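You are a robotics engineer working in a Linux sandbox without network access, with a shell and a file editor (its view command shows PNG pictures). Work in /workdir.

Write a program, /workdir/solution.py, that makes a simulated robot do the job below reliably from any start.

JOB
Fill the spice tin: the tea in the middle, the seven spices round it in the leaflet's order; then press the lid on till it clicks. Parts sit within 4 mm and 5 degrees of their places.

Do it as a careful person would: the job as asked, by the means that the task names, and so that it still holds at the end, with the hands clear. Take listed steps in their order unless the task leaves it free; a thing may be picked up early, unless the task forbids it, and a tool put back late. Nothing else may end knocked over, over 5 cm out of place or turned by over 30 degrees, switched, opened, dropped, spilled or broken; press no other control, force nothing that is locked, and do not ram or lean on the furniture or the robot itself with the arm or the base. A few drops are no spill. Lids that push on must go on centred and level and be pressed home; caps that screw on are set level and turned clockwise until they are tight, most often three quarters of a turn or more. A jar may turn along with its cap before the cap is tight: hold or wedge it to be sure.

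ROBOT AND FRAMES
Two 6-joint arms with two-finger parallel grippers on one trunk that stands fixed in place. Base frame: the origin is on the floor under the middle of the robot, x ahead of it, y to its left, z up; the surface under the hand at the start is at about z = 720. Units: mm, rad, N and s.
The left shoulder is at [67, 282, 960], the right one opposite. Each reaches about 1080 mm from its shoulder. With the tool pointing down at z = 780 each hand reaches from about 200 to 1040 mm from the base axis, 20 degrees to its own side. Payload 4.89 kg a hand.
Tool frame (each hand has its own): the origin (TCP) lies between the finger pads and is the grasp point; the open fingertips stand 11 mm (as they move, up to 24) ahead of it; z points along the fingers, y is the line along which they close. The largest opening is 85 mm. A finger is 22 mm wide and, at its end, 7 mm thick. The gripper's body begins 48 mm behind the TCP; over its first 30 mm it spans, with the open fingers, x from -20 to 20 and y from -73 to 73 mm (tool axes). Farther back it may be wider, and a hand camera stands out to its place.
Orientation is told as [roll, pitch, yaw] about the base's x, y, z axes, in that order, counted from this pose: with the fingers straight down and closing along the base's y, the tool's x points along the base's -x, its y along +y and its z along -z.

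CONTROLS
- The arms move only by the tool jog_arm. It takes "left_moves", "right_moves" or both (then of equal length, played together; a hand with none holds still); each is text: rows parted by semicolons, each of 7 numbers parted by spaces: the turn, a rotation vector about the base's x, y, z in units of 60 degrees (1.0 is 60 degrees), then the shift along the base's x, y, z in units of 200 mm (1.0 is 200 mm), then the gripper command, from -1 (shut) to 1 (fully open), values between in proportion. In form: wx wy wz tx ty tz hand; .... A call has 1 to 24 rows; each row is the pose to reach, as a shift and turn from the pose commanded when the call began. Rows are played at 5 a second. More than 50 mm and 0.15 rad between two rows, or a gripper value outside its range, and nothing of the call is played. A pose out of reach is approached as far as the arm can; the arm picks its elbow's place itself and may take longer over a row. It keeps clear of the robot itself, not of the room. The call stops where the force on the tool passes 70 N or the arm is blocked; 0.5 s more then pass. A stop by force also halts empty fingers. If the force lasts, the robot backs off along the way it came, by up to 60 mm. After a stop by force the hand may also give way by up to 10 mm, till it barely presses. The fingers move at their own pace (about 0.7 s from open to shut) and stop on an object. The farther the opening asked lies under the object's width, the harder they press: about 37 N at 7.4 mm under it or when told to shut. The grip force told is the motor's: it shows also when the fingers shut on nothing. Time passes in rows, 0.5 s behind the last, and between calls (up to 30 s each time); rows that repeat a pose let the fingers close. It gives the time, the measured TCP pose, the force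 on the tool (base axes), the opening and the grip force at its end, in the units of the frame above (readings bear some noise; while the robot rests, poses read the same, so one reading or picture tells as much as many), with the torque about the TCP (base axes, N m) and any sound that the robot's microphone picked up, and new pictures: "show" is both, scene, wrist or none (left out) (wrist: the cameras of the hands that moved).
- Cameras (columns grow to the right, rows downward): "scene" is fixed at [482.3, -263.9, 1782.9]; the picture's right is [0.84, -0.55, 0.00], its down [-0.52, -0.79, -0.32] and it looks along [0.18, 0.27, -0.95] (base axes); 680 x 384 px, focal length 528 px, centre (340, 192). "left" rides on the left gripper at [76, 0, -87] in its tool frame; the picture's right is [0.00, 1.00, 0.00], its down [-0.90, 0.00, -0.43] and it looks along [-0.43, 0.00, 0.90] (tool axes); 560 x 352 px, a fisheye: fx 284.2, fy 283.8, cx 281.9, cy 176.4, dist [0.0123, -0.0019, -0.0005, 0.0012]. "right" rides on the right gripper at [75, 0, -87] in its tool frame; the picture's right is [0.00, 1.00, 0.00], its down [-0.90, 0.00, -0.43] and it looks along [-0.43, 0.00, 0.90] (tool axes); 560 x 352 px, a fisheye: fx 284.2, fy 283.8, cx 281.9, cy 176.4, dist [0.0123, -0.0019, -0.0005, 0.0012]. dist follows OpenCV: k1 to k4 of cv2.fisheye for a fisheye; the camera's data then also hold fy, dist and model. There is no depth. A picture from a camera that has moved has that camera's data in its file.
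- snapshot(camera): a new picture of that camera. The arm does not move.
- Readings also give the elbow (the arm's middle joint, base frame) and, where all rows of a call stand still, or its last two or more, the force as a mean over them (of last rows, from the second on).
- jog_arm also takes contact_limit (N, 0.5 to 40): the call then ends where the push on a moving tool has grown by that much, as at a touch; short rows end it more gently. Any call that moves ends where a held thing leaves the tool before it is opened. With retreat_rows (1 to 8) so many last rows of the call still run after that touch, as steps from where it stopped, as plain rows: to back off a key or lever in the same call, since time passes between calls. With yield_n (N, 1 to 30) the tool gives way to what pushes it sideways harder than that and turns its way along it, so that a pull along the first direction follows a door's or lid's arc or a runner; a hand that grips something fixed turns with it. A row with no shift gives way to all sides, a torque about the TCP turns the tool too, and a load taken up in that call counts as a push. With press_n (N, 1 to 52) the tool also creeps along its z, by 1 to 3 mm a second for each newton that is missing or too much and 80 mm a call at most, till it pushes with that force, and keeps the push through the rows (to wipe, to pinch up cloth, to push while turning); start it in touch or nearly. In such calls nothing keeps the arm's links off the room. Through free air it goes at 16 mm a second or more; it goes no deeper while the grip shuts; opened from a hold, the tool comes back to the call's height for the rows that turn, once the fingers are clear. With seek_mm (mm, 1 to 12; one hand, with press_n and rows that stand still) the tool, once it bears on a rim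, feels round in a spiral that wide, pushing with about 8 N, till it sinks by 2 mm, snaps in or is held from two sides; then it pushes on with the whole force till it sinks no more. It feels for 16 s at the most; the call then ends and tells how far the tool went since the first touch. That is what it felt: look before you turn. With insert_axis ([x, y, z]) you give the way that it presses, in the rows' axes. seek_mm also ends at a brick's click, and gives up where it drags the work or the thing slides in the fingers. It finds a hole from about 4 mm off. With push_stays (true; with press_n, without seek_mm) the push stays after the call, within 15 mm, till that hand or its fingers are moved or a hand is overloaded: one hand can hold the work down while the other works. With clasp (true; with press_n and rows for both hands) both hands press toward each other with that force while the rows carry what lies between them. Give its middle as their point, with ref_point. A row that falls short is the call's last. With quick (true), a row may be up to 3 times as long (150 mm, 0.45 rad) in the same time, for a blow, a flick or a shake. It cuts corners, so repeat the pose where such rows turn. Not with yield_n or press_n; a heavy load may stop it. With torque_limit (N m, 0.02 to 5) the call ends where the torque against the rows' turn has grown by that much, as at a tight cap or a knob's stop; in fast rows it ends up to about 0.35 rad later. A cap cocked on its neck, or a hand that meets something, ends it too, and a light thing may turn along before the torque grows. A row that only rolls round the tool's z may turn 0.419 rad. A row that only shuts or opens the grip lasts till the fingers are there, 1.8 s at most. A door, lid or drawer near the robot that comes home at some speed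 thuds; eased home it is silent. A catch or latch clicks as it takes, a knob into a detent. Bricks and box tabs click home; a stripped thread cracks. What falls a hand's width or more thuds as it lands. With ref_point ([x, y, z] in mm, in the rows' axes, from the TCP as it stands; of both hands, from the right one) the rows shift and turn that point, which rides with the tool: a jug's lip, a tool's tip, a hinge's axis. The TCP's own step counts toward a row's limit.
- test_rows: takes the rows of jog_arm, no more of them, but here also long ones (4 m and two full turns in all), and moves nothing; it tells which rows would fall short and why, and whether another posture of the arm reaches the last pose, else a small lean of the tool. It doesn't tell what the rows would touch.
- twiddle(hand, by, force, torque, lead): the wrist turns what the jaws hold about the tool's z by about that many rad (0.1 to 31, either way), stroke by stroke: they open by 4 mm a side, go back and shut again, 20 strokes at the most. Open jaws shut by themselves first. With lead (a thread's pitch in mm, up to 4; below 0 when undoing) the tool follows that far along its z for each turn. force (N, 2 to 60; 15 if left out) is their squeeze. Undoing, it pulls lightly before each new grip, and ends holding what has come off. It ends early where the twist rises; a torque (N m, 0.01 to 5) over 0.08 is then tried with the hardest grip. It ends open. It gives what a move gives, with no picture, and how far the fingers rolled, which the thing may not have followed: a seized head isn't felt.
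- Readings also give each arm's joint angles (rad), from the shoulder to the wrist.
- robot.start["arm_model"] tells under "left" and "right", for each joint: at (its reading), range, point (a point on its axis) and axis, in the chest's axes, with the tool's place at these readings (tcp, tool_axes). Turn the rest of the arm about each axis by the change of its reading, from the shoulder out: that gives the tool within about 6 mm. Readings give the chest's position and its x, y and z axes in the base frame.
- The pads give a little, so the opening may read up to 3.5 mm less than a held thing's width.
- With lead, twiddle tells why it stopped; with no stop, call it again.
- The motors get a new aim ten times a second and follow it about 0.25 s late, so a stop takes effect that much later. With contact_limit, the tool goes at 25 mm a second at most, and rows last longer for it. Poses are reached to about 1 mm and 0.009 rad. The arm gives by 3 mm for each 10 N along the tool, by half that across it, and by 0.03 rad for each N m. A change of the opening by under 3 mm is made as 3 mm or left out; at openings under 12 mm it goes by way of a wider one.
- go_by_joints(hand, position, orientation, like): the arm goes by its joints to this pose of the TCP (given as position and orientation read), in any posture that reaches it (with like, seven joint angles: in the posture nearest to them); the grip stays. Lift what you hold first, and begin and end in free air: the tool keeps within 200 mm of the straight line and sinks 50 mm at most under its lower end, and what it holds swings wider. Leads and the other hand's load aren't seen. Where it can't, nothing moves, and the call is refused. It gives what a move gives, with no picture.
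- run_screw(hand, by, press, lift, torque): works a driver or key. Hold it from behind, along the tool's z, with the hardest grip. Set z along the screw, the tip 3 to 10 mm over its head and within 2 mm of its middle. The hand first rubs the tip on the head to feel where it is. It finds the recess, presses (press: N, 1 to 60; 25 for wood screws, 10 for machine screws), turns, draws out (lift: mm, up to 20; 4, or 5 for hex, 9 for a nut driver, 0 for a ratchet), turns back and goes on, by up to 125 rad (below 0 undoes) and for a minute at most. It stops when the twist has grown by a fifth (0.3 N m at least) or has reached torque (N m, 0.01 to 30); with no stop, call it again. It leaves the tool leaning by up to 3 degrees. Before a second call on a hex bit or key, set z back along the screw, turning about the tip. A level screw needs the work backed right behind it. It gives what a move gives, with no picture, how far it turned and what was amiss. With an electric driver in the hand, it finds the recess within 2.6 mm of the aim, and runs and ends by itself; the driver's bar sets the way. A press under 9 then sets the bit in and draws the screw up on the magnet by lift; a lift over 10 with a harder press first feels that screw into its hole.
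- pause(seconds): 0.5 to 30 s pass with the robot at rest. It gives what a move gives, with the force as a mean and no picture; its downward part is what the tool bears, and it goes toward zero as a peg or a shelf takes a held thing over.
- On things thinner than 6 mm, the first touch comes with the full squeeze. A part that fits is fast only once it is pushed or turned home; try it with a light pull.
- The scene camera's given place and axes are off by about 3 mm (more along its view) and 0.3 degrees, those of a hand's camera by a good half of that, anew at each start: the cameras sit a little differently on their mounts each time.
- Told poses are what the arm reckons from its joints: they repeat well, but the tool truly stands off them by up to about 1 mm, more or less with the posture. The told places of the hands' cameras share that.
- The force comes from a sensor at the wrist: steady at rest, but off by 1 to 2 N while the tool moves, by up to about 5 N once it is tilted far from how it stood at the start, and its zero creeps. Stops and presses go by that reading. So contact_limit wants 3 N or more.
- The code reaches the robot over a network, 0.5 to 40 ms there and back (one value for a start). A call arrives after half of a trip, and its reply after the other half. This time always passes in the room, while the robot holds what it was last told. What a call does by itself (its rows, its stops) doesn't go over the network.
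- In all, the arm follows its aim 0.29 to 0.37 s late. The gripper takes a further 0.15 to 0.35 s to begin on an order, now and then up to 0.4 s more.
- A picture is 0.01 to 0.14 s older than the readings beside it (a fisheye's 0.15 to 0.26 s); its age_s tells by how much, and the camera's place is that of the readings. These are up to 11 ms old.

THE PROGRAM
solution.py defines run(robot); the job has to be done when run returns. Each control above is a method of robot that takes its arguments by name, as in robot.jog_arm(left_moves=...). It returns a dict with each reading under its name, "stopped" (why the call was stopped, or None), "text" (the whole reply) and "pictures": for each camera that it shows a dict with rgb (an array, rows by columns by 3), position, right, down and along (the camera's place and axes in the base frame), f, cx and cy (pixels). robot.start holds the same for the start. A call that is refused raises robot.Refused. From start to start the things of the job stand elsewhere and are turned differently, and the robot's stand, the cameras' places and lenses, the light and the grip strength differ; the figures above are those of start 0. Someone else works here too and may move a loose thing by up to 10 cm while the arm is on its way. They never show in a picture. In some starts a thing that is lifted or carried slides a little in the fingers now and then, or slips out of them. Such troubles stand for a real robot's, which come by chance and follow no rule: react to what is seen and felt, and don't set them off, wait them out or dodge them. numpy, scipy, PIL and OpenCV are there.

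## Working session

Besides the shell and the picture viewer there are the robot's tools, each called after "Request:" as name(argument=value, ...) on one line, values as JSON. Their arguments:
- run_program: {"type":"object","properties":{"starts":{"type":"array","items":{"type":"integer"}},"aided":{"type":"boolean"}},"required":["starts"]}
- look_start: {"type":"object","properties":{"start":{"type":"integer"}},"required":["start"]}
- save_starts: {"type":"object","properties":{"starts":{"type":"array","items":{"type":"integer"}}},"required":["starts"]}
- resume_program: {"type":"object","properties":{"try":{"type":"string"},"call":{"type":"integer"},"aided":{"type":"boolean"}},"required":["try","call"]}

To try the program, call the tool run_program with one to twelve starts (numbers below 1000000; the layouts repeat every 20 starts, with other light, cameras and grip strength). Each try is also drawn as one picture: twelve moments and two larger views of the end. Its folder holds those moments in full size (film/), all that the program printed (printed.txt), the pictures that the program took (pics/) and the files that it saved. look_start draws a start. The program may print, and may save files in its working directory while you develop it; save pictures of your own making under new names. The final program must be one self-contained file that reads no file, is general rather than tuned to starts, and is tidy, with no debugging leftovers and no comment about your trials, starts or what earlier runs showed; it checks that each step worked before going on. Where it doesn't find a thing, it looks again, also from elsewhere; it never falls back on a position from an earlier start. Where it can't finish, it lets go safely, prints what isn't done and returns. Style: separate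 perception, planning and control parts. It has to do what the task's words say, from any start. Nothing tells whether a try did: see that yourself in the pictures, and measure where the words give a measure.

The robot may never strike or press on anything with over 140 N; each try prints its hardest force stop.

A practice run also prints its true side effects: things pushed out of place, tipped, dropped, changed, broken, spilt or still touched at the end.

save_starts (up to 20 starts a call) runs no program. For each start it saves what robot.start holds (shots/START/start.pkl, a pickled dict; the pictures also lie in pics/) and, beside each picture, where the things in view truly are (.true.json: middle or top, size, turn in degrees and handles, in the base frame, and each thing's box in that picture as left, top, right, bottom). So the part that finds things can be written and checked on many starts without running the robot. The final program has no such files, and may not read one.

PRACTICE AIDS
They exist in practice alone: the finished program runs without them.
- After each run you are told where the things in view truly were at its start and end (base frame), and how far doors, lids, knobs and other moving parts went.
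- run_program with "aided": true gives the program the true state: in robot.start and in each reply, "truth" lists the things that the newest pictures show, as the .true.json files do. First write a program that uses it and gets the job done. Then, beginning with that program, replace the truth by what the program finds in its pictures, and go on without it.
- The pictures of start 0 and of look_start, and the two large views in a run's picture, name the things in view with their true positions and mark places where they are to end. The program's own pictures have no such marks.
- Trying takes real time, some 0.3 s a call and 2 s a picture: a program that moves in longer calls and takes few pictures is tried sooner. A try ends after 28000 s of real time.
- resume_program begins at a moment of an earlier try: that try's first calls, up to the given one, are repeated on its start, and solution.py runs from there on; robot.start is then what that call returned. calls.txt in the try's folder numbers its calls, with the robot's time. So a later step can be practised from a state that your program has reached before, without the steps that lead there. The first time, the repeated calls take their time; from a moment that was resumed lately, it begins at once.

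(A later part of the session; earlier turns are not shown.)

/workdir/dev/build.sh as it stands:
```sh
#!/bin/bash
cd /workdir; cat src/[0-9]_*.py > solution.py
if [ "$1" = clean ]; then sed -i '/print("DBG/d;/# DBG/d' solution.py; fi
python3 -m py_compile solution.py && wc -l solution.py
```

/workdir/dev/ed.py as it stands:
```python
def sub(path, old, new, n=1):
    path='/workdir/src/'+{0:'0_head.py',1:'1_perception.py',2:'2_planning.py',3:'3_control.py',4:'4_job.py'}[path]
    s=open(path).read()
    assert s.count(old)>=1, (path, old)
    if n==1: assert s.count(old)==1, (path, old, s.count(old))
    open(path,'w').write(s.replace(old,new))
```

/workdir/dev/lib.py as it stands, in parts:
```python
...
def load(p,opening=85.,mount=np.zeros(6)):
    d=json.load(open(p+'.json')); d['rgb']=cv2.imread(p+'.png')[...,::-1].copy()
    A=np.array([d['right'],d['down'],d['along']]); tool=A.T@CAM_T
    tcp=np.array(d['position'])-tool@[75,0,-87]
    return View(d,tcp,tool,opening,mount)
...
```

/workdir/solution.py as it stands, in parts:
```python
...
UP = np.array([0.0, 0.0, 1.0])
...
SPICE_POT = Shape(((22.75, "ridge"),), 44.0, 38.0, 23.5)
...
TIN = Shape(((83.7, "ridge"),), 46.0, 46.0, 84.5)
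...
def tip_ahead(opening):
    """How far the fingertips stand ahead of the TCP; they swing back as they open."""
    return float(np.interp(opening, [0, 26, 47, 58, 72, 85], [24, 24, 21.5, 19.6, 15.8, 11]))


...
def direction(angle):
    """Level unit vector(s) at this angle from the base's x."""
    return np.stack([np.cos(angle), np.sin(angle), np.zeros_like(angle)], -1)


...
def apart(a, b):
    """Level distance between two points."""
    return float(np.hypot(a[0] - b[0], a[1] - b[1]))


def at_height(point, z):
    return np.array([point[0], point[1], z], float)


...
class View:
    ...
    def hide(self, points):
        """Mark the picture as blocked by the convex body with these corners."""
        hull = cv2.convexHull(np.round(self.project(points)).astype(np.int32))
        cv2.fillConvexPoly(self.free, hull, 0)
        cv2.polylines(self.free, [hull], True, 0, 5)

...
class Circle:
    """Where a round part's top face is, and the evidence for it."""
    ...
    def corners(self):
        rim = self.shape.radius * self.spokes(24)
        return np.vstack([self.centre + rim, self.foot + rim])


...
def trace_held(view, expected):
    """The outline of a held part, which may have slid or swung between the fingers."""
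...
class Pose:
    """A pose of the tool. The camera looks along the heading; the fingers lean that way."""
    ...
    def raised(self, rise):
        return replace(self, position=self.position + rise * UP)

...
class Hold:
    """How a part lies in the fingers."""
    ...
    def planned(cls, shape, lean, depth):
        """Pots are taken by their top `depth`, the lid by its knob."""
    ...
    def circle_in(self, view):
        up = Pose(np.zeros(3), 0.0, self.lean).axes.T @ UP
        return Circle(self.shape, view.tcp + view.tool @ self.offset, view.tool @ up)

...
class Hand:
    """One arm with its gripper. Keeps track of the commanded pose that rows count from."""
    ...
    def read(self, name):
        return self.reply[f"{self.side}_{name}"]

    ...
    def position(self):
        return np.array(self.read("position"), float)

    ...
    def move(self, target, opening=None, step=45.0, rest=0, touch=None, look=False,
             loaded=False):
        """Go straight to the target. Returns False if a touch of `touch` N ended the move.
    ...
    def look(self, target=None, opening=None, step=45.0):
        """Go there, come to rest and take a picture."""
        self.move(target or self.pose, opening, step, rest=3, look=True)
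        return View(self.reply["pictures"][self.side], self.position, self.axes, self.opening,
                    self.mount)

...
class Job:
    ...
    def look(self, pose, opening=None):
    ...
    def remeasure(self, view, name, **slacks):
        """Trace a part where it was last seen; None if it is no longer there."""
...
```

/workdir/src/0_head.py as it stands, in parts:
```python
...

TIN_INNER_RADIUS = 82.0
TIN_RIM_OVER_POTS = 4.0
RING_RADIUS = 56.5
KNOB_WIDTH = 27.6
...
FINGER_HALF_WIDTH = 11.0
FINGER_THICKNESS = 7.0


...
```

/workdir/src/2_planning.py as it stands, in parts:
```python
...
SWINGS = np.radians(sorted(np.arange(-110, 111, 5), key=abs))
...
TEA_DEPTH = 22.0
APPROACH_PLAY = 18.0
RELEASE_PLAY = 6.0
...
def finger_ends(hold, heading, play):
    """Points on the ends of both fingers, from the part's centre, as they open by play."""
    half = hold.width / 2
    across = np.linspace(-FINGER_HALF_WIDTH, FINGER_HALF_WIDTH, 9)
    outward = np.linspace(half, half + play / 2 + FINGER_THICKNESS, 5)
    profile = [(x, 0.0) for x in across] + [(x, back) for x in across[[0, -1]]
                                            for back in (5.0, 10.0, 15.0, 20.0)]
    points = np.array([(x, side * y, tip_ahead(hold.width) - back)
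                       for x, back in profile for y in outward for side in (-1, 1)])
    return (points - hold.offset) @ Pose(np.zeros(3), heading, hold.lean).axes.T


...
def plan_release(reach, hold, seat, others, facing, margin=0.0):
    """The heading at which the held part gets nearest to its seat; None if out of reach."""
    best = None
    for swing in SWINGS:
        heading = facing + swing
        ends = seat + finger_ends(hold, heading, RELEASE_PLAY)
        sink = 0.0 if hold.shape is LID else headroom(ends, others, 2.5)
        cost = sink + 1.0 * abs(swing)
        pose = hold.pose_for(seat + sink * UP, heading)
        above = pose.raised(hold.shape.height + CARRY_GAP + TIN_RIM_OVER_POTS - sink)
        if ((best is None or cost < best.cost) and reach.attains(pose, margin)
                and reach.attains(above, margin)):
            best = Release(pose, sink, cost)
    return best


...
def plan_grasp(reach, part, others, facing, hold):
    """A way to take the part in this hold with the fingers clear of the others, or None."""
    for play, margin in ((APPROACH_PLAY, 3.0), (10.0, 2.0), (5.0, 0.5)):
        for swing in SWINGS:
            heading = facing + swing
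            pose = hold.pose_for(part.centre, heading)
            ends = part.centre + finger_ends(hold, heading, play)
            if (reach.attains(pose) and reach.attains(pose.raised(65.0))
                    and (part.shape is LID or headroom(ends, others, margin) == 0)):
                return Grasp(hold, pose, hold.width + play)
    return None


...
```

Request:
run_program(starts=[0], aided=true)

```text
start 0: the program ran to its end; ended at 198 s after 102 calls; force stops 0; side effects: none; picture: runs/014_start0/film.png
truly, at the start (base frame, mm): spice tin middle [728.0, 16.0, 743.0], turned 137.0 degrees; turmeric pot middle [493.0, 192.0, 745.0], turned -46.0 degrees; cardamom pot middle [587.0, 94.0, 745.0], turned 4.0 degrees; saffron pot middle [506.0, 63.0, 745.0], turned 54.0 degrees; ginger pot middle [412.0, 161.0, 745.0], turned 104.0 degrees; pepper pot middle [459.0, 112.0, 745.0], turned 154.0 degrees; rose petal pot middle [446.0, 241.0, 745.0], turned -156.0 degrees; cinnamon pot middle [540.0, 143.0, 745.0], turned -106.0 degrees; tea leaf pot middle [787.0, -212.0, 745.0], turned -48.0 degrees; window lid middle [899.0, -300.0, 744.0], turned -38.0 degrees; mug middle [588.0, 351.0, 844.0], turned -69.0 degrees; mug middle [642.0, 395.0, 844.0], turned -83.0 degrees; paper napkin middle [514.0, 441.0, 812.0], its own corners [[417.0, 441.0, 837.0], [512.0, 343.0, 834.0], [618.0, 449.0, 808.0], [521.0, 545.0, 808.0]], 100% lying open; paper napkin middle [513.0, 442.0, 810.0], its own corners [[417.0, 441.0, 835.0], [511.0, 343.0, 832.0], [617.0, 450.0, 807.0], [521.0, 546.0, 807.0]], 98% lying open; paper napkin middle [514.0, 441.0, 809.0], its own corners [[417.0, 440.0, 833.0], [511.0, 343.0, 831.0], [618.0,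 449.0, 806.0], [521.0, 545.0, 806.0]], 100% lying open; paper napkin middle [513.0, 442.0, 808.0], its own corners [[416.0, 440.0, 832.0], [511.0, 343.0, 829.0], [617.0, 450.0, 805.0], [520.0, 546.0, 805.0]], 97% lying open
truly, at the end (base frame, mm): spice tin middle [728.0, 16.0, 743.0], turned 137.0 degrees; turmeric pot middle [493.0, 192.0, 745.0], turned -46.0 degrees; cardamom pot middle [729.0, -42.0, 743.0], turned 48.0 degrees; saffron pot middle [772.0, -17.0, 743.0], turned -20.0 degrees; ginger pot middle [783.0, 30.0, 743.0], turned 83.0 degrees; pepper pot middle [459.0, 112.0, 745.0], turned 154.0 degrees; rose petal pot middle [446.0, 241.0, 745.0], turned -156.0 degrees; cinnamon pot middle [540.0, 143.0, 745.0], turned -107.0 degrees; tea leaf pot middle [729.0, 16.0, 743.0], turned -48.0 degrees; window lid middle [899.0, -300.0, 744.0], turned -38.0 degrees; mug middle [588.0, 351.0, 844.0], turned -69.0 degrees; spice tray middle [488.0, 140.0, 729.0], turned -46.0 degrees; mug middle [642.0, 395.0, 844.0], turned -83.0 degrees; paper napkin middle [514.0, 441.0, 812.0], its own corners [[417.0, 441.0, 837.0], [512.0, 343.0, 834.0], [618.0, 449.0, 808.0], [521.0, 545.0, 808.0]], 100% lying open; paper napkin middle [513.0, 442.0, 810.0], its own corners [[417.0, 441.0, 835.0], [511.0, 343.0, 832.0], [617.0, 450.0, 807.0], [521.0, 546.0, 807.0]], 98% lying open; paper napkin middle [514.0, 441.0, 809.0], its own corners [[417.0, 440.0, 833.0], [511.0, 343.0, 831.0], [618.0, 449.0, 806.0], [521.0, 545.0, 806.0]], 100% lying open
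 tin ('err[0.5,0.0,0.4]', 'err[0.6,0.2,0.4]', 1.0, 0.44)
DBG lower cardamom sink 13.2 short 0.2 head 85 [-0.1  0.   0.2]
DBG seated cardamom [-0.35 -0.95  0.  ] 1.0 1.0 err[1.1,0.8,0.4] tin err[0.8,0.3,0.4]
the cardamom is in
DBG pick turmeric err[1.0,0.3,0.4] 1.0 1.0 [227. 170.  53.] head 40 lean 0.0 65.0
DBG stop [0.2 0.  2.6] 65.7 [0.1, -0.3, 1.2] [-0.02, 0.0, -0.01] stopped in row 10 (right hand): the force on the tool changed by as much as was asked; the commanded pose now lies on the row's line, as far along as the tool got
setback: the fingers met something on their way to the turmeric
DBG pick turmeric err[0.9,0.2,0.4] 1.0 1.0 [201. 150.  45.] head 40 lean 0.0 65.0
DBG stop [0.2 0.1 2.6] 65.7 [-0.3, -0.4, 1.5] [-0.01, -0.04, 0.0] stopped in row 10 (right hand): the force on the tool changed by as much as was asked; the commanded pose now lies on the row's line, as far along as the tool got
setback: the fingers met something on their way to the turmeric
DBG pick turmeric err[0.9,0.1,0.4] 1.0 1.0 [197. 147.  44.] head 40 lean 0.0 65.0
DBG stop [0.5 0.1 2.8] 65.1 [0.2, -0.4, 1.0] [0.0, 0.0, -0.01] stopped in row 10 (right hand): the force on the tool changed by as much as was asked; the commanded pose now lies on the row's line, as far along as the tool got
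setback: the fingers met something on their way to the turmeric
DBG pick turmeric err[0.7,0.2,0.4] 1.0 1.0 [230. 172.  54.] head 40 lean 0.0 65.0
DBG stop [ 0.5 -0.1  2.7] 65.7 [-0.8, -0.7, 1.5] [0.02, -0.14, 0.0] stopped in row 10 (right hand): the force on the tool changed by as much as was asked; the commanded pose now lies on the row's line, as far along as the tool got
setback: the fingers met something on their way to the turmeric
DBG pick turmeric err[1.0,0.3,0.4] 1.0 1.0 [198. 148.  45.] head 40 lean 0.0 65.0
DBG stop [ 0.1 -0.   2.6] 65.7 [0.4, -0.7, 1.6] [0.04, 0.03, 0.0] stopped in row 10 (right hand): the force on the tool changed by as much as was asked; the commanded pose now lies on the row's line, as far along as the tool got
setback: the fingers met something on their way to the turmeric
DBG pick turmeric err[1.0,0.3,0.4] 1.0 1.0 [199. 148.  45.] head 40 lean 0.0 65.0
DBG stop [0.3 0.  2.9] 65.7 [0.6, -0.5, 1.3] [0.0, 0.07, -0.01] stopped in row 10 (right hand): the force on the tool changed by as much as was asked; the commanded pose now lies on the row's line, as far along as the tool got
setback: the fingers met something on their way to the turmeric
not done: too many setbacks
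```

```bash
cd /workdir && grep -v "^DBG stop\|^setback" runs/014_start0/printed.txt | head -22; ls runs/014_start0/pics/*right.png | cut -c22-24 | tr '\n' ' '; cat src/[0-9]_*.py > solution.py; cat >> solution.py <<'E'


def run(robot):
    hand = Hand(robot, "right")
    hand.command = 65
    print(hand.pose, hand.opening)
    c = np.array([493.8, 192.2, 764.4])
    hd = np.radians(44)
    hand.move(Pose(c + 40 * UP, hd), 65, rest=2)
    for o in (79, 73, 69, 65, 61, 57, 53):
        hand.move(Pose(c + 26 * UP, hd), o, rest=3)
        free = hand.move(Pose(c + (tip_ahead(o) - 30) * UP, hd), step=1.5, touch=3.0)
        print(o, hand.opening, free, "depth", round(c[2] - hand.position[2] + tip_ahead(hand.opening), 1), "t", round(44.4 - hand.opening / 2, 1), hand.read("ft_force"))
        hand.move(Pose(c + 26 * UP, hd), rest=1)
E
sed -n 68,74p runs/014_start0/calls.txt
```

```text
DBG mount [-0.97 -0.2   0.94] [0.13 0.02 0.05] 764.36 0.135 28
the leaflet's order, clockwise: ginger, saffron, cardamom, turmeric, cinnamon, rose, pepper
DBG pick tea err[0.8,0.2,0.4] 1.0 1.0 [69. 53. 46.] head 40 lean 0.0 76.0
DBG hold tea err[0.7,0.6,0.4] [0.02 0.49 0.23] 0.4 0.2 1.0 0.68 58.0
DBG tin ('err[0.7,0.4,0.4]', 'err[0.8,0.2,0.4]', 0.92, 0.58)
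DBG lower tea sink 0.0 short 0.3 head 40 [ 0.6 -0.   0.3]
DBG seated tea [ 0.75 -0.37  0.  ] 1.0 1.0 err[0.4,-0.3,0.4] tin err[0.7,0.1,0.4]
the tea is in
DBG pick ginger err[0.4,0.5,0.4] 0.98 0.98 [201. 188. 151.] head 40 lean 0.0 65.0
DBG pick ginger err[0.4,0.3,0.4] 0.97 0.97 [198. 185. 149.] head 40 lean 0.0 65.0
DBG pick ginger err[0.5,0.8,0.4] 0.98 0.98 [214. 200. 161.] head 40 lean 0.0 65.0
DBG hold ginger err[0.8,0.0,0.8] [ 0.6   0.2  -0.05] -0.2 0.2 1.0 0.69 46.5
DBG tin ('err[0.8,0.2,0.4]', 'err[0.7,0.1,0.4]', 0.9, 0.47)
DBG lower ginger sink 0.0 short 0.3 head 20 [0.5 0.1 0.3]
DBG seated ginger [ 0.78 -0.21  0.  ] 1.0 1.0 err[1.1,0.5,0.4] tin err[0.7,0.2,0.4]
the ginger is in
DBG pick saffron err[0.5,0.0,0.4] 1.0 1.0 [142.  48.  42.] head 40 lean 0.0 65.0
DBG hold saffron err[1.8,-0.5,-0.3] [-0.73  0.72  0.7 ] -0.1 -0.2 1.0 0.7 46.8
DBG tin ('err[0.8,0.5,0.4]', 'err[0.7,0.2,0.4]', 0.96, 0.5)
DBG lower saffron sink 13.8 short 0.3 head -30 [ 0.1 -0.   0.3]
DBG seated saffron [-0.81  0.76  0.  ] 1.0 1.0 err[0.9,-0.1,0.4] tin err[0.6,0.2,0.4]
the saffron is in
000 003 005 006 007 009 010 015 016 017 019 020 027 033 034 036 041 042 047 049 055 062 063 065 071 077 079 080 086 092 094 095 100 101 106 107 112 113 117 119 123 124 68 141.8 s jog_arm
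69 143.0 s jog_arm
70 144.1 s jog_arm
71 146.7 s jog_arm
72 149.4 s jog_arm
73 151.1 s jog_arm
74 152.0 s jog_arm
```

Request:
resume_program(try="014_start0", call=101)

```text
start 0: the program ran to its end; ended at 251 s after 26 calls; force stops 0; side effects: none; picture: runs/015_start0/film.png
truly, at the start (base frame, mm): spice tin middle [728.0, 16.0, 743.0], turned 137.0 degrees; turmeric pot middle [493.0, 192.0, 745.0], turned -46.0 degrees; cardamom pot middle [587.0, 94.0, 745.0], turned 4.0 degrees; saffron pot middle [506.0, 63.0, 745.0], turned 54.0 degrees; ginger pot middle [412.0, 161.0, 745.0], turned 104.0 degrees; pepper pot middle [459.0, 112.0, 745.0], turned 154.0 degrees; rose petal pot middle [446.0, 241.0, 745.0], turned -156.0 degrees; cinnamon pot middle [540.0, 143.0, 745.0], turned -106.0 degrees; tea leaf pot middle [787.0, -212.0, 745.0], turned -48.0 degrees; window lid middle [899.0, -300.0, 744.0], turned -38.0 degrees; mug middle [588.0, 351.0, 844.0], turned -69.0 degrees; mug middle [642.0, 395.0, 844.0], turned -83.0 degrees; paper napkin middle [514.0, 441.0, 812.0], its own corners [[417.0, 441.0, 837.0], [512.0, 343.0, 834.0], [618.0, 449.0, 808.0], [521.0, 545.0, 808.0]], 100% lying open; paper napkin middle [513.0, 442.0, 810.0], its own corners [[417.0, 441.0, 835.0], [511.0, 343.0, 832.0], [617.0, 450.0, 807.0], [521.0, 546.0, 807.0]], 98% lying open; paper napkin middle [514.0, 441.0, 809.0], its own corners [[417.0, 440.0, 833.0], [511.0, 343.0, 831.0], [618.0, 449.0, 806.0], [521.0, 545.0, 806.0]], 100% lying open; paper napkin middle [513.0, 442.0, 808.0], its own corners [[416.0, 440.0, 832.0], [511.0, 343.0, 829.0], [617.0, 450.0, 805.0], [520.0, 546.0, 805.0]], 97% lying open
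truly, at the end (base frame, mm): spice tin middle [728.0, 16.0, 743.0], turned 137.0 degrees; turmeric pot middle [493.0, 192.0, 745.0], turned -46.0 degrees; cardamom pot middle [729.0, -42.0, 743.0], turned 48.0 degrees; saffron pot middle [772.0, -17.0, 743.0], turned -20.0 degrees; ginger pot middle [783.0, 30.0, 743.0], turned 83.0 degrees; pepper pot middle [459.0, 112.0, 745.0], turned 154.0 degrees; rose petal pot middle [445.0, 242.0, 745.0], turned -156.0 degrees; cinnamon pot middle [542.0, 142.0, 745.0], turned -107.0 degrees; tea leaf pot middle [729.0, 16.0, 743.0], turned -48.0 degrees; window lid middle [899.0, -300.0, 744.0], turned -38.0 degrees; spice tray middle [488.0, 140.0, 729.0], turned -46.0 degrees; mug middle [588.0, 351.0, 844.0], turned -69.0 degrees; paper napkin middle [514.0, 441.0, 812.0], its own corners [[417.0, 441.0, 837.0], [512.0, 343.0, 834.0], [618.0, 449.0, 808.0], [521.0, 545.0, 808.0]], 100% lying open; paper napkin middle [513.0, 442.0, 808.0], its own corners [[416.0, 440.0, 832.0], [511.0, 343.0, 829.0], [617.0, 450.0, 805.0], [520.0, 546.0, 805.0]], 97% lying open; paper napkin middle [513.0, 442.0, 810.0], its own corners [[417.0, 441.0, 835.0], [511.0, 343.0, 832.0], [617.0, 450.0, 807.0], [521.0, 546.0, 807.0]], 98% lying open; mug middle [642.0, 395.0, 844.0], turned -83.0 degrees
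Pose(position=array([494.3, 192.3, 858.6]), heading=0.7010079999893333, lean=0.004000015999744001) 65.1
79 79.0 False depth 0.4 t 4.9 [-0.1, -0.8, 1.5]
73 73.5 False depth 5.9 t 7.6 [0.3, -0.4, 0.7]
69 69.1 False depth 6.2 t 9.9 [-0.2, -0.5, 1.4]
65 65.1 True depth 29.7 t 11.9 [-0.6, -0.1, 0.9]
61 61.1 True depth 30.7 t 13.8 [0.2, -0.3, 0.6]
57 57.4 True depth 30.2 t 15.7 [0.1, -0.3, 0.1]
53 53.3 True depth 29.8 t 17.8 [0.0, -0.5, -0.3]
```

```bash
cd /workdir && python3 - <<'E'
exec(open('/workdir/dev/ed.py').read())
sub(0,'''FINGER_THICKNESS = 7.0
''','''FINGER_STEPS = ((0.0, 7.0), (6.0, 12.5), (13.0, 12.5), (20.0, 12.5))  # (from the end, thickness)
''')
sub(0,'TIN_INNER_RADIUS = 82.0','TIN_INNER_RADIUS = 82.8')
sub(0,'RING_RADIUS = 56.5','RING_RADIUS = 57.0')
s=open('/workdir/src/2_planning.py').read()
a=s.index('    half = hold.width / 2\n    across'); b=s.index('    return (points - hold.offset)')
s=s[:a]+'''    half = hold.width / 2
    points = np.array([(x, side * y, tip_ahead(hold.width) - back)
                       for back, thickness in FINGER_STEPS
                       for x in np.linspace(-FINGER_HALF_WIDTH, FINGER_HALF_WIDTH, 7)
                       for y in np.linspace(half, half + play / 2 + thickness, 5)
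                       for side in (-1, 1)])
'''+s[b:]
open('/workdir/src/2_planning.py','w').write(s)
sub(2,'APPROACH_PLAY = 18.0','APPROACH_PLAYS = ((18.0, 4.0), (11.0, 2.0), (6.0, 0.5))  # (in the opening, round the fingers)')
sub(2,'((APPROACH_PLAY, 3.0), (10.0, 2.0), (5.0, 0.5))','APPROACH_PLAYS')
sub(2,'''    for play, margin in APPROACH_PLAYS:
        for swing in SWINGS:
''','''    for swing in SWINGS:
        for play, margin in APPROACH_PLAYS:
''')
E
dev/build.sh
```

```text
1349 solution.py
```

Request:
run_program(starts=[0,7], aided=true)

```text
start 0: the program ran to its end; ended at 420 s after 194 calls; force stops 0; side effects: none; picture: runs/016_start0/film.png
truly, at the start (base frame, mm): spice tin middle [728.0, 16.0, 743.0], turned 137.0 degrees; turmeric pot middle [493.0, 192.0, 745.0], turned -46.0 degrees; cardamom pot middle [587.0, 94.0, 745.0], turned 4.0 degrees; saffron pot middle [506.0, 63.0, 745.0], turned 54.0 degrees; ginger pot middle [412.0, 161.0, 745.0], turned 104.0 degrees; pepper pot middle [459.0, 112.0, 745.0], turned 154.0 degrees; rose petal pot middle [446.0, 241.0, 745.0], turned -156.0 degrees; cinnamon pot middle [540.0, 143.0, 745.0], turned -106.0 degrees; tea leaf pot middle [787.0, -212.0, 745.0], turned -48.0 degrees; window lid middle [899.0, -300.0, 744.0], turned -38.0 degrees; mug middle [588.0, 351.0, 844.0], turned -69.0 degrees; mug middle [642.0, 395.0, 844.0], turned -83.0 degrees; paper napkin middle [514.0, 441.0, 812.0], its own corners [[417.0, 441.0, 837.0], [512.0, 343.0, 834.0], [618.0, 449.0, 808.0], [521.0, 545.0, 808.0]], 100% lying open; paper napkin middle [513.0, 442.0, 810.0], its own corners [[417.0, 441.0, 835.0], [511.0, 343.0, 832.0], [617.0, 450.0, 807.0], [521.0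, 546.0, 807.0]], 98% lying open; paper napkin middle [514.0, 441.0, 809.0], its own corners [[417.0, 440.0, 833.0], [511.0, 343.0, 831.0], [618.0, 449.0, 806.0], [521.0, 545.0, 806.0]], 100% lying open; paper napkin middle [513.0, 442.0, 808.0], its own corners [[416.0, 440.0, 832.0], [511.0, 343.0, 829.0], [617.0, 450.0, 805.0], [520.0, 546.0, 805.0]], 97% lying open
truly, at the end (base frame, mm): spice tin middle [728.0, 16.0, 743.0], turned 137.0 degrees; turmeric pot middle [685.0, -21.0, 743.0], turned -42.0 degrees; cardamom pot middle [729.0, -41.0, 743.0], turned 49.0 degrees; saffron pot middle [773.0, -18.0, 743.0], turned -20.0 degrees; ginger pot middle [784.0, 31.0, 743.0], turned 79.0 degrees; pepper pot middle [751.0, 67.0, 743.0], turned 172.0 degrees; rose petal pot middle [702.0, 67.0, 743.0], turned -86.0 degrees; cinnamon pot middle [672.0, 27.0, 743.0], turned -152.0 degrees; tea leaf pot middle [728.0, 16.0, 743.0], turned -48.0 degrees; window lid middle [901.0, -301.0, 744.0], turned -37.0 degrees; lid tray middle [866.0, -274.0, 729.0], turned -38.0 degrees; saucer middle [1047.0, -163.0, 729.0], turned -45.0 degrees; saucer middle [1163.0, -279.0, 729.0], turned -45.0 degrees; teaspoon middle [1124.0, -92.0, 727.0], turned 138.0 degrees
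r[1.3,1.0,0.7] tin err[1.1,0.2,0.7]
the cinnamon is in
DBG pick rose err[0.8,0.7,0.7] 1.0 1.0 [213. 131. 158.] head 40 lean 0.0 65.0
DBG hold rose err[-0.2,0.9,0.3] [-0.03 -0.1   0.16] -0.2 0.4 0.99 0.69 46.8
DBG tin ('err[0.1,0.7,0.7]', 'err[1.1,0.2,0.7]', 0.98, 0.5)
DBG lower rose sink 14.3 short 0.3 head 110 [-0.3 -0.3  0.3]
DBG seated rose [0.17 0.08 0.  ] 1.0 1.0 err[1.5,0.3,0.7] tin err[1.2,0.4,0.7]
the rose is in
DBG pick pepper err[0.5,0.6,0.7] 1.0 1.0 [43. 41. 41.] head 40 lean 0.0 65.0
DBG hold pepper err[1.1,1.4,0.3] [-0.79  0.44  1.24] 0.1 0.1 1.0 0.7 46.8
DBG tin ('err[0.4,1.0,0.7]', 'err[1.2,0.4,0.7]', 0.96, 0.5)
DBG lower pepper sink 13.3 short 0.2 head 55 [-0.1  0.1  0.2]
DBG seated pepper [-0.21 -1.07  0.  ] 1.0 1.0 err[1.4,0.3,0.7] tin err[1.0,0.5,0.7]
the pepper is in
DBG ring {'tea': [-0.0, -0.6], 'ginger': [0.4, 0.4], 'saffron': [-1.0, 0.5], 'cardamom': [-0.2, -0.4], 'turmeric': [0.7, -0.3], 'cinnamon': [-0.0, 0.3], 'rose': [0.1, 0.0], 'pepper': [-0.2, -1.1]}
DBG pick lid err[1.4,0.5,0.7] 0.82 0.68 [187. 158. 119.] head 40 lean 0.0 45.6
DBG hold lid err[1.3,0.5,-0.3] [ 0.1  -0.4   0.53] -0.7 0.2 0.81 0.47 27.6
DBG tin None
the tin is not where it was; looking for it
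setback: the tin is not to be seen
DBG pick lid err[1.0,0.3,0.7] 0.82 0.68 [194. 166. 125.] head 40 lean 0.0 45.6
DBG hold lid err[1.7,0.4,-0.0] [-0.45 -0.25  0.19] -0.9 -0.1 0.8 0.46 27.6
DBG tin None
the tin is not where it was; looking for it
setback: the tin is not to be seen
DBG pick lid err[1.5,0.3,0.7] 0.87 0.72 [190. 162. 121.] head 40 lean 0.0 45.6
DBG hold lid err[1.6,0.9,-0.8] [-0.04 -0.07  0.61] -0.8 -0.1 0.79 0.46 27.6
DBG tin None
the tin is not where it was; looking for it
setback: the tin is not to be seen
DBG pick lid err[1.5,-0.3,0.7] 0.86 0.71 [183. 155. 117.] head 40 lean 0.0 45.6
DBG hold lid err[2.0,0.4,-0.3] [-0.36 -0.02  0.84] -0.9 0.0 0.8 0.47 27.6
DBG tin None
the tin is not where it was; looking for it
setback: the tin is not to be seen
DBG pick lid err[1.5,0.4,0.7] 0.86 0.71 [173. 146. 110.] head 40 lean 0.0 45.6
DBG hold lid err[1.8,0.9,0.2] [-0.73 -0.01  0.45] -0.9 0.0 0.85 0.48 27.6
DBG tin None
the tin is not where it was; looking for it
setback: the tin is not to be seen
DBG pick lid err[0.8,0.1,0.7] 0.85 0.71 [183. 155. 117.] head 40 lean 0.0 45.6
DBG hold lid err[2.0,0.5,-0.2] [-0.53 -0.35 -0.13] -0.9 -0.2 0.76 0.44 27.6
DBG tin None
the tin is not where it was; looking for it
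setback: the tin is not to be seen
not done: too many setbacks

start 7: the program ran to its end; ended at 445 s after 201 calls; force stops 0; side effects: none; picture: runs/016_start7/film.png
truly, at the start (base frame, mm): spice tin middle [850.0, -37.0, 743.0], turned -121.0 degrees; turmeric pot middle [653.0, 227.0, 745.0], turned -44.0 degrees; cardamom pot middle [751.0, 133.0, 745.0], turned 6.0 degrees; saffron pot middle [671.0, 99.0, 745.0], turned 56.0 degrees; ginger pot middle [573.0, 193.0, 745.0], turned 106.0 degrees; pepper pot middle [622.0, 146.0, 745.0], turned 156.0 degrees; rose petal pot middle [605.0, 274.0, 745.0], turned -154.0 degrees; cinnamon pot middle [702.0, 180.0, 745.0], turned -104.0 degrees; tea leaf pot middle [999.0, -174.0, 745.0], turned -61.0 degrees; window lid middle [1088.0, -285.0, 744.0], turned -51.0 degrees; mug middle [765.0, 386.0, 844.0], turned -69.0 degrees; paper napkin middle [691.0, 477.0, 812.0], its own corners [[594.0, 476.0, 837.0], [688.0, 378.0, 834.0], [794.0, 484.0, 808.0], [698.0, 580.0, 808.0]], 100% lying open; paper napkin middle [690.0, 477.0, 810.0], its own corners [[594.0, 476.0, 835.0], [688.0, 379.0, 832.0], [794.0, 485.0, 807.0], [697.0, 581.0, 807.0]], 98% lying open; paper napkin middle [691.0, 477.0, 809.0], its own corners [[594.0, 476.0, 833.0], [688.0, 378.0, 831.0], [794.0, 485.0, 806.0], [698.0, 581.0, 806.0]], 100% lying open; paper napkin middle [690.0, 477.0, 808.0], its own corners [[593.0, 476.0, 832.0], [688.0, 378.0, 829.0], [794.0, 485.0, 805.0], [697.0, 581.0, 805.0]], 97% lying open; mug middle [819.0, 430.0, 844.0], turned -83.0 degrees
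truly, at the end (base frame, mm): spice tin middle [848.0, -37.0, 743.0], turned -121.0 degrees; turmeric pot middle [806.0, -76.0, 743.0], turned -39.0 degrees; cardamom pot middle [851.0, -95.0, 743.0], turned 52.0 degrees; saffron pot middle [895.0, -70.0, 743.0], turned -15.0 degrees; ginger pot middle [903.0, -21.0, 743.0], turned 81.0 degrees; pepper pot middle [869.0, 15.0, 743.0], turned 174.0 degrees; rose petal pot middle [821.0, 13.0, 743.0], turned -83.0 degrees; cinnamon pot middle [791.0, -28.0, 743.0], turned -145.0 degrees; tea leaf pot middle [848.0, -37.0, 743.0], turned -46.0 degrees; window lid middle [1090.0, -283.0, 744.0], turned -41.0 degrees; lid tray middle [1062.0, -252.0, 729.0], turned -51.0 degrees; saucer middle [1223.0, -127.0, 729.0], turned -45.0 degrees; saucer middle [1340.0, -244.0, 729.0], turned -45.0 degrees
mon met something on its way down
DBG hold cinnamon err[0.8,0.6,-1.4] [ 0.22 -0.11 -0.22] -0.3 -0.2 0.96 0.67 46.8
DBG tin ('err[-0.1,-0.6,0.1]', 'err[0.3,-0.7,0.1]', 0.9, 0.39)
DBG lower cinnamon sink 13.5 short 24.8 head -4 [ 0.4 -0.1 24.8]
the cinnamon met something on its way down
setback: the cinnamon does not go into its place
DBG pick cinnamon err[1.0,-0.5,0.1] 1.0 1.0 [169.  99.  58.] head 41 lean 0.0 65.0
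DBG hold cinnamon err[1.6,-0.2,-0.9] [-0.24  0.51  1.56] -0.1 0.3 0.93 0.65 46.8
DBG tin ('err[0.2,-0.4,0.1]', 'err[0.9,-0.6,0.1]', 1.0, 0.43)
DBG lower cinnamon sink 12.9 short 0.2 head 1 [ 0.3 -0.2  0.2]
DBG seated cinnamon [-0.18  0.2   0.  ] 1.0 1.0 err[1.3,0.4,0.1] tin err[0.6,-0.4,0.1]
the cinnamon is in
DBG pick rose err[0.0,0.4,0.1] 1.0 1.0 [173. 106. 128.] head 41 lean 0.0 65.0
DBG hold rose err[1.0,-0.4,-0.4] [-0.24  0.26  0.77] 0.2 0.5 0.99 0.7 46.8
DBG tin ('err[0.2,-0.5,0.1]', 'err[0.6,-0.4,0.1]', 1.0, 0.51)
DBG lower rose sink 13.7 short 0.6 head 111 [-0.  -0.   0.6]
DBG seated rose [0.61 0.24 0.  ] 1.0 1.0 err[0.6,-0.6,0.1] tin err[0.6,-0.8,0.1]
the rose is in
DBG pick pepper err[0.8,0.5,0.1] 1.0 1.0 [35. 34. 33.] head 41 lean 7.5 65.0
DBG hold pepper err[0.2,0.4,-1.2] [-0.17  0.27  1.34] 0.2 -0.1 1.0 0.7 46.3
DBG tin ('err[-0.0,0.0,0.1]', 'err[0.6,-0.8,0.1]', 0.98, 0.51)
DBG lower pepper sink 14.6 short -0.3 head 56 [ 0.1  0.5 -0.3]
DBG seated pepper [-0.45 -0.42  0.  ] 1.0 1.0 err[1.1,-0.4,0.1] tin err[0.6,-0.6,0.1]
the pepper is in
DBG ring {'tea': [-0.1, 0.3], 'ginger': [-0.4, -0.2], 'saffron': [0.2, 0.4], 'cardamom': [-0.2, -0.2], 'turmeric': [0.0, -0.4], 'cinnamon': [-0.2, 0.1], 'rose': [0.5, 0.2], 'pepper': [-0.4, -0.4]}
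DBG pick lid err[1.2,-0.1,0.1] 0.66 0.56 [184. 162. 133.] head 16 lean 35.0 45.6
setback: the lid is not seen in the fingers
DBG pick lid err[0.8,-0.1,0.1] 0.73 0.62 [178. 157. 128.] head 16 lean 35.0 45.6
setback: the lid is not seen in the fingers
DBG pick lid err[0.8,-0.4,0.1] 0.7 0.6 [166. 146. 119.] head 21 lean 35.0 45.6
setback: the lid is not seen in the fingers
DBG pick lid err[0.4,0.0,0.1] 0.68 0.58 [158. 138. 114.] head 16 lean 35.0 45.6
setback: the lid is not seen in the fingers
DBG pick lid err[0.5,-0.4,0.1] 0.7 0.6 [181. 160. 132.] head 16 lean 35.0 45.6
setback: the arm was stopped (stopped in row 5 (right hand): the held thing left the tool)
DBG pick lid err[0.7,0.2,0.1] 0.72 0.61 [179. 157. 128.] head 16 lean 35.0 45.6
setback: the lid is not seen in the fingers
not done: too many setbacks
```

```bash
cd /workdir && export OMP_NUM_THREADS=1 OPENBLAS_NUM_THREADS=1 && grep -v "DBG pick\|is in" runs/016_start7/printed.txt | head -34 | cut -c5-; grep -c "met some" runs/016_start0/printed.txt; ls runs/016_start0/pics/*right.png | cut -c22-24 | tail -32 | tr '\n' ' '; echo; ls runs/016_start7/pics/*right.png | cut -c22-24 | tail -22 | tr '\n' ' '
```

```text
mount [1.75 0.64 0.77] [ 0.19 -0.15  0.28] 764.13 0.099 26
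leaflet's order, clockwise: ginger, saffron, cardamom, turmeric, cinnamon, rose, pepper
hold tea err[0.4,-0.1,0.1] [-0.22  0.4   0.33] 0.4 0.0 0.91 0.64 58.0
tin ('err[0.3,-0.4,0.1]', 'err[0.8,-0.4,0.1]', 0.97, 0.65)
lower tea sink 0.0 short -0.1 head 41 [-0.   0.4 -0.1]
seated tea [-0.12  0.35  0.  ] 1.0 1.0 err[0.6,0.1,0.1] tin err[0.7,-0.2,0.1]
hold ginger err[0.8,-0.4,-1.1] [0.41 0.54 0.92] -0.3 -0.2 1.0 0.7 46.3
tin ('err[0.3,0.3,0.1]', 'err[0.7,-0.2,0.1]', 1.0, 0.53)
lower ginger sink 0.0 short -0.8 head 16 [ 0.1  0.1 -0.8]
seated ginger [-0.44 -0.1   0.  ] 1.0 1.0 err[0.3,-1.4,0.1] tin err[0.8,-0.5,0.1]
hold saffron err[0.9,-0.6,-1.1] [0.27 0.28 0.98] 0.2 -0.8 1.0 0.7 46.8
tin ('err[0.7,0.3,0.1]', 'err[0.8,-0.5,0.1]', 0.98, 0.51)
lower saffron sink 14.5 short -0.0 head -29 [ 0.4 -0.3 -0. ]
seated saffron [0.25 0.48 0.  ] 1.0 1.0 err[-0.2,-0.4,0.1] tin err[0.5,-0.3,0.1]
hold cardamom err[0.5,0.5,-0.7] [-0.61 -0.01  1.08] -0.1 -0.2 0.97 0.68 46.8
tin ('err[0.9,-1.1,0.1]', 'err[0.5,-0.3,0.1]', 1.0, 0.44)
lower cardamom sink 13.4 short 0.4 head 86 [0.2 0.5 0.4]
seated cardamom [-0.26 -0.21  0.  ] 1.0 1.0 err[0.2,0.5,0.1] tin err[0.7,-0.3,0.1]
hold turmeric err[1.2,1.0,-1.1] [-1.18  0.16  1.74] -0.8 0.4 0.99 0.69 46.8
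tin ('err[0.3,-1.1,0.1]', 'err[0.7,-0.3,0.1]', 1.0, 0.43)
lower turmeric sink 12.8 short 0.1 head 41 [ 0.4 -0.1  0.1]
seated turmeric [-0.   -0.44  0.  ] 1.0 1.0 err[0.5,0.0,0.1] tin err[1.2,-0.9,0.1]
hold cinnamon err[0.9,0.2,-0.4] [-0.74  0.37  0.9 ] -0.2 -0.3 0.94 0.66 46.8
tin ('err[0.2,-0.8,0.1]', 'err[1.2,-0.9,0.1]', 0.98, 0.42)
lower cinnamon sink 13.6 short 25.2 head -4 [ 0.7 -0.3 25.2]
cinnamon met something on its way down
hold cinnamon err[1.5,0.3,-0.7] [0.05 0.38 0.31] -0.1 -0.2 0.97 0.68 46.8
tin ('err[0.3,-0.7,0.1]', 'err[0.2,-0.8,0.1]', 0.95, 0.41)
lower cinnamon sink 13.3 short 24.7 head -4 [ 0.5 -0.1 24.7]
cinnamon met something on its way down
hold cinnamon err[0.8,0.6,-1.4] [ 0.22 -0.11 -0.22] -0.3 -0.2 0.96 0.67 46.8
tin ('err[-0.1,-0.6,0.1]', 'err[0.3,-0.7,0.1]', 0.9, 0.39)
lower cinnamon sink 13.5 short 24.8 head -4 [ 0.4 -0.1 24.8]
cinnamon met something on its way down
0
133 139 140 141 147 148 149 156 157 163 164 165 172 173 179 180 181 188 189 195 196 197 204 205 210 211 213 219 220 226 227 228 
152 153 154 160 165 167 168 174 181 182 187 194 195 201 208 209 214 221 222 229 230 235 
```

```bash
cd /workdir && export OMP_NUM_THREADS=1 OPENBLAS_NUM_THREADS=1 && ls runs/016_start7/pics/*right.png | cut -c22-24 | tr '\n' ' '; python3 - <<'E'
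import cv2,numpy as np,glob
f=['016_start0/pics/140','016_start0/pics/147','016_start0/pics/148','016_start7/pics/167','016_start7/pics/168','016_start7/pics/174']
a=[cv2.resize(cv2.imread(f'runs/{n}_right.png'),None,fx=1.25,fy=1.25,interpolation=cv2.INTER_CUBIC) for n in f]
cv2.imwrite('dev/a.png',np.hstack([np.vstack(a[:3]),np.vstack(a[3:])]))
E
```

```text
000 003 005 006 007 009 010 015 016 017 019 020 027 034 035 037 043 050 051 053 059 066 067 069 075 081 082 084 090 096 097 098 104 109 114 125 126 132 138 139 140 146 152 153 154 160 165 167 168 174 181 182 187 194 195 201 208 209 214 221 222 229 230 235 
```

View /workdir/dev/a.png

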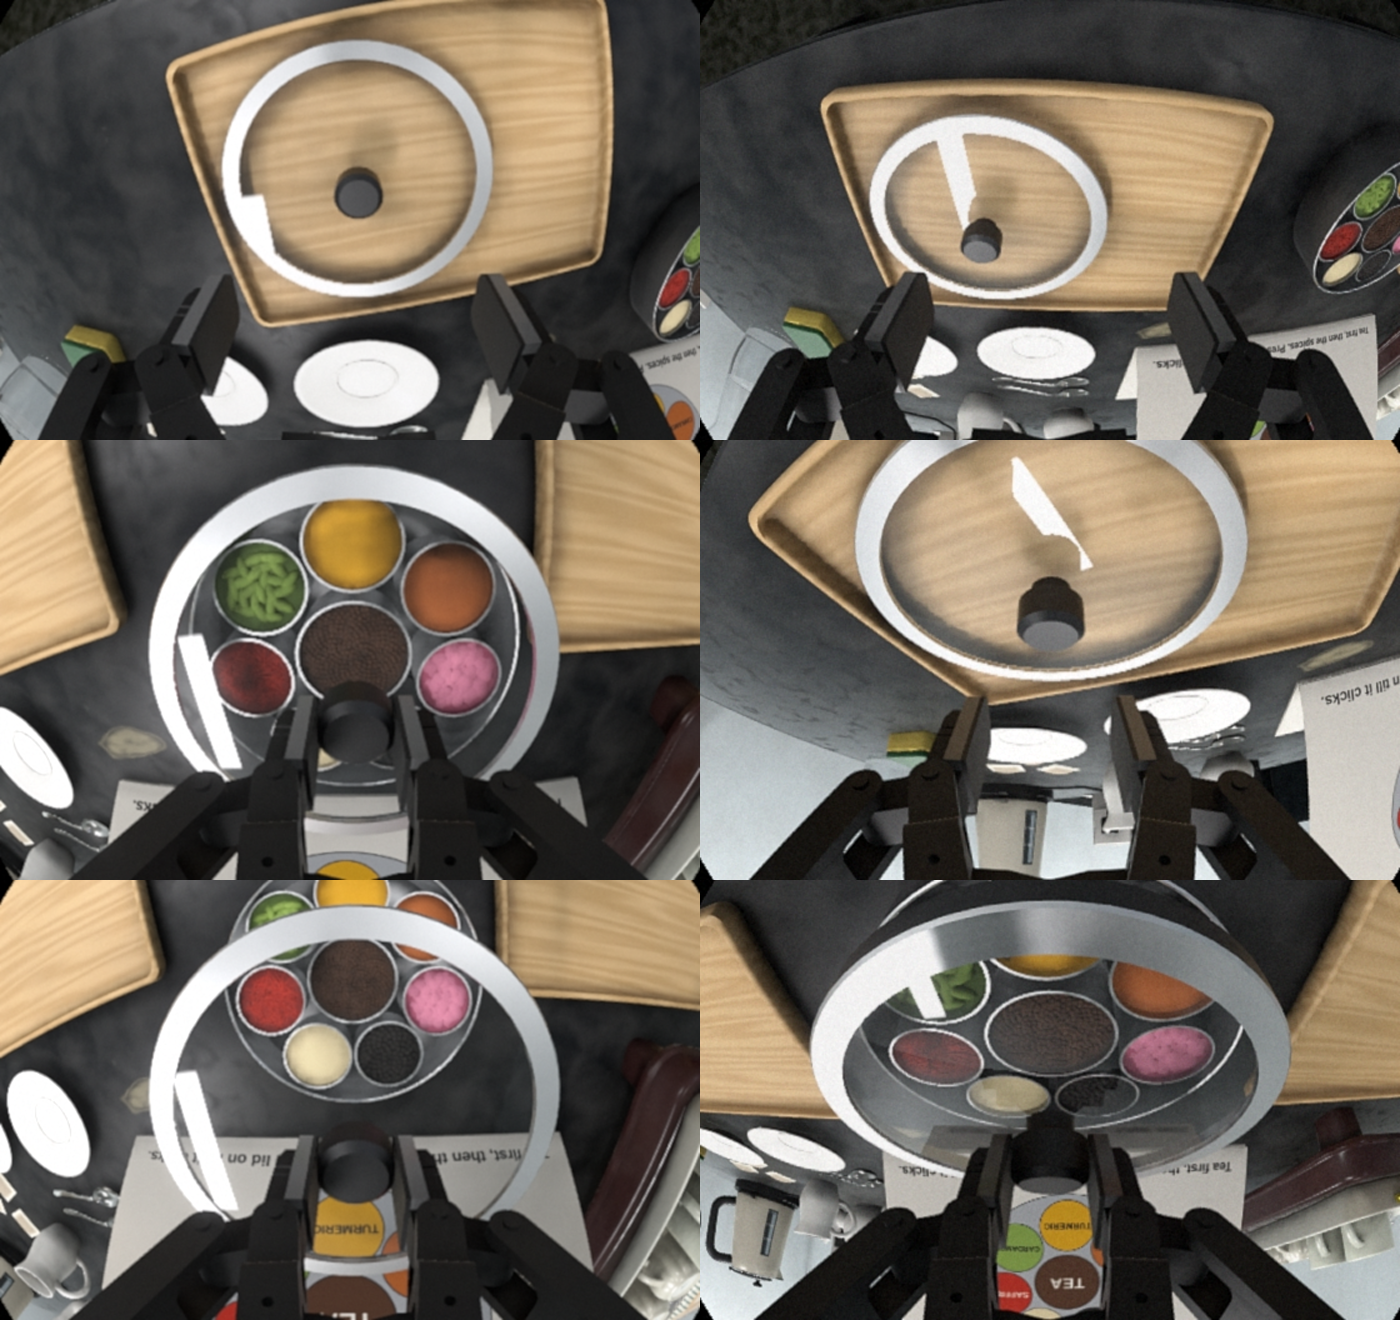

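```bash
cd /workdir && head -12 runs/016_start0/printed.txt | cut -c1-120; ls runs/016_start0/pics/*right.png | cut -c22-24 | head -20| tr '\n' ' '; echo; python3 - <<'E'
import json
for n in ('035','037','043'):
    try: print(n, json.load(open(f'runs/016_start0/pics/{n}_right.json'))['position'])
    except Exception as e: print(n,e)
E
sed -n 20,42p runs/016_start0/calls.txt | tr '\n' ';'
```

```text
DBG mount [0.3  0.   0.53] [ 0.1  -0.35  0.41] 764.67 0.127 28
the leaflet's order, clockwise: ginger, saffron, cardamom, turmeric, cinnamon, rose, pepper
DBG pick tea err[0.8,0.5,0.7] 1.0 1.0 [67. 51. 44.] head 40 lean 0.0 76.0
DBG hold tea err[0.7,1.2,0.1] [-0.26  0.54  0.39] 0.3 0.4 0.98 0.67 58.0
DBG tin ('err[0.7,0.6,0.7]', 'err[0.7,0.4,0.7]', 0.87, 0.55)
DBG lower tea sink 0.0 short 0.3 head 40 [-0.1 -0.3  0.3]
DBG seated tea [-0.12 -0.53  0.  ] 1.0 1.0 err[0.8,0.6,0.7] tin err[0.9,0.2,0.7]
the tea is in
DBG pick ginger err[0.6,0.9,0.7] 0.98 0.98 [204. 190. 154.] head 40 lean 0.0 58.0
DBG hold ginger err[0.4,0.7,1.8] [ 0.59  0.51 -0.55] 0.8 0.4 1.0 0.69 46.5
DBG tin ('err[1.0,1.0,0.7]', 'err[0.9,0.2,0.7]', 0.94, 0.48)
DBG lower ginger sink 0.0 short 0.9 head 15 [-0.1  0.4  0.9]
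000 003 005 006 008 009 011 015 017 018 020 021 028 034 035 037 043 050 051 053 
035 [354.4, 112.7, 947.6]
037 [355.4, 113.8, 905.5]
043 [711.9, 11.3, 916.3]
20 49.7 s jog_arm;21 50.9 s jog_arm;22 55.0 s jog_arm;23 56.6 s jog_arm;24 57.6 s jog_arm;25 59.3 s jog_arm;26 62.2 s jog_arm;27 63.8 s jog_arm;28 64.7 s jog_arm;29 67.3 s jog_arm;30 69.6 s jog_arm;31 71.0 s jog_arm;32 75.3 s jog_arm;33 76.5 s jog_arm;34 80.3 s jog_arm;35 81.8 s jog_arm;36 82.8 s jog_arm;37 84.9 s jog_arm;38 87.4 s jog_arm;39 89.4 s jog_arm;40 90.3 s jog_arm;41 92.9 s jog_arm;42 94.8 s jog_arm;
```

```bash
cd /workdir && cat src/[0-9]_*.py > solution.py; cat >> solution.py <<'E'


def run(robot):
    job = Job(robot)
    hand = job.hand
    hand.command = 0
    hand.mount = np.r_[0.3, 0, 0.53, np.radians([0.1, -0.35, 0.41])]
    job.table_z, job.calibrated = 720.67, True
    job.parts["tin"] = Circle(TIN, np.array([729, 17, 766.7]))
    job.hold = Hold.planned(SPICE_POT, 0.0, 13.0)
    p0 = hand.pose
    out = direction(p0.heading)
    for dr in (1, 2, 2.5, 3, 3.5, 4, 6, -3, -5, -7):
        view = hand.look(p0)
        c = trace_held(view, job.hold.circle_in(view))
        view.hide(c.corners())
        tin = job.remeasure(view, "tin", z_slack=1.0, least_seen=0.25)
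        rel = c.centre - view.tcp
        want = at_height(tin.centre + (57 + dr) * out - rel, p0.position[2])
        p = replace(p0, position=want)
        hand.move(p.raised(-10), rest=1)
        free = hand.move(p.raised(-32), step=1.0, touch=3.0)
        print(dr, "tin", tin.centre.round(1), "r", round(apart(hand.position + rel, tin.centre), 1), free, "foot", round(hand.position[2] + rel[2] - 38 - 0.67, 1), hand.read("ft_force"), hand.read("torque"))
        hand.move(p, step=8)
E
```

```text
(no output)
```

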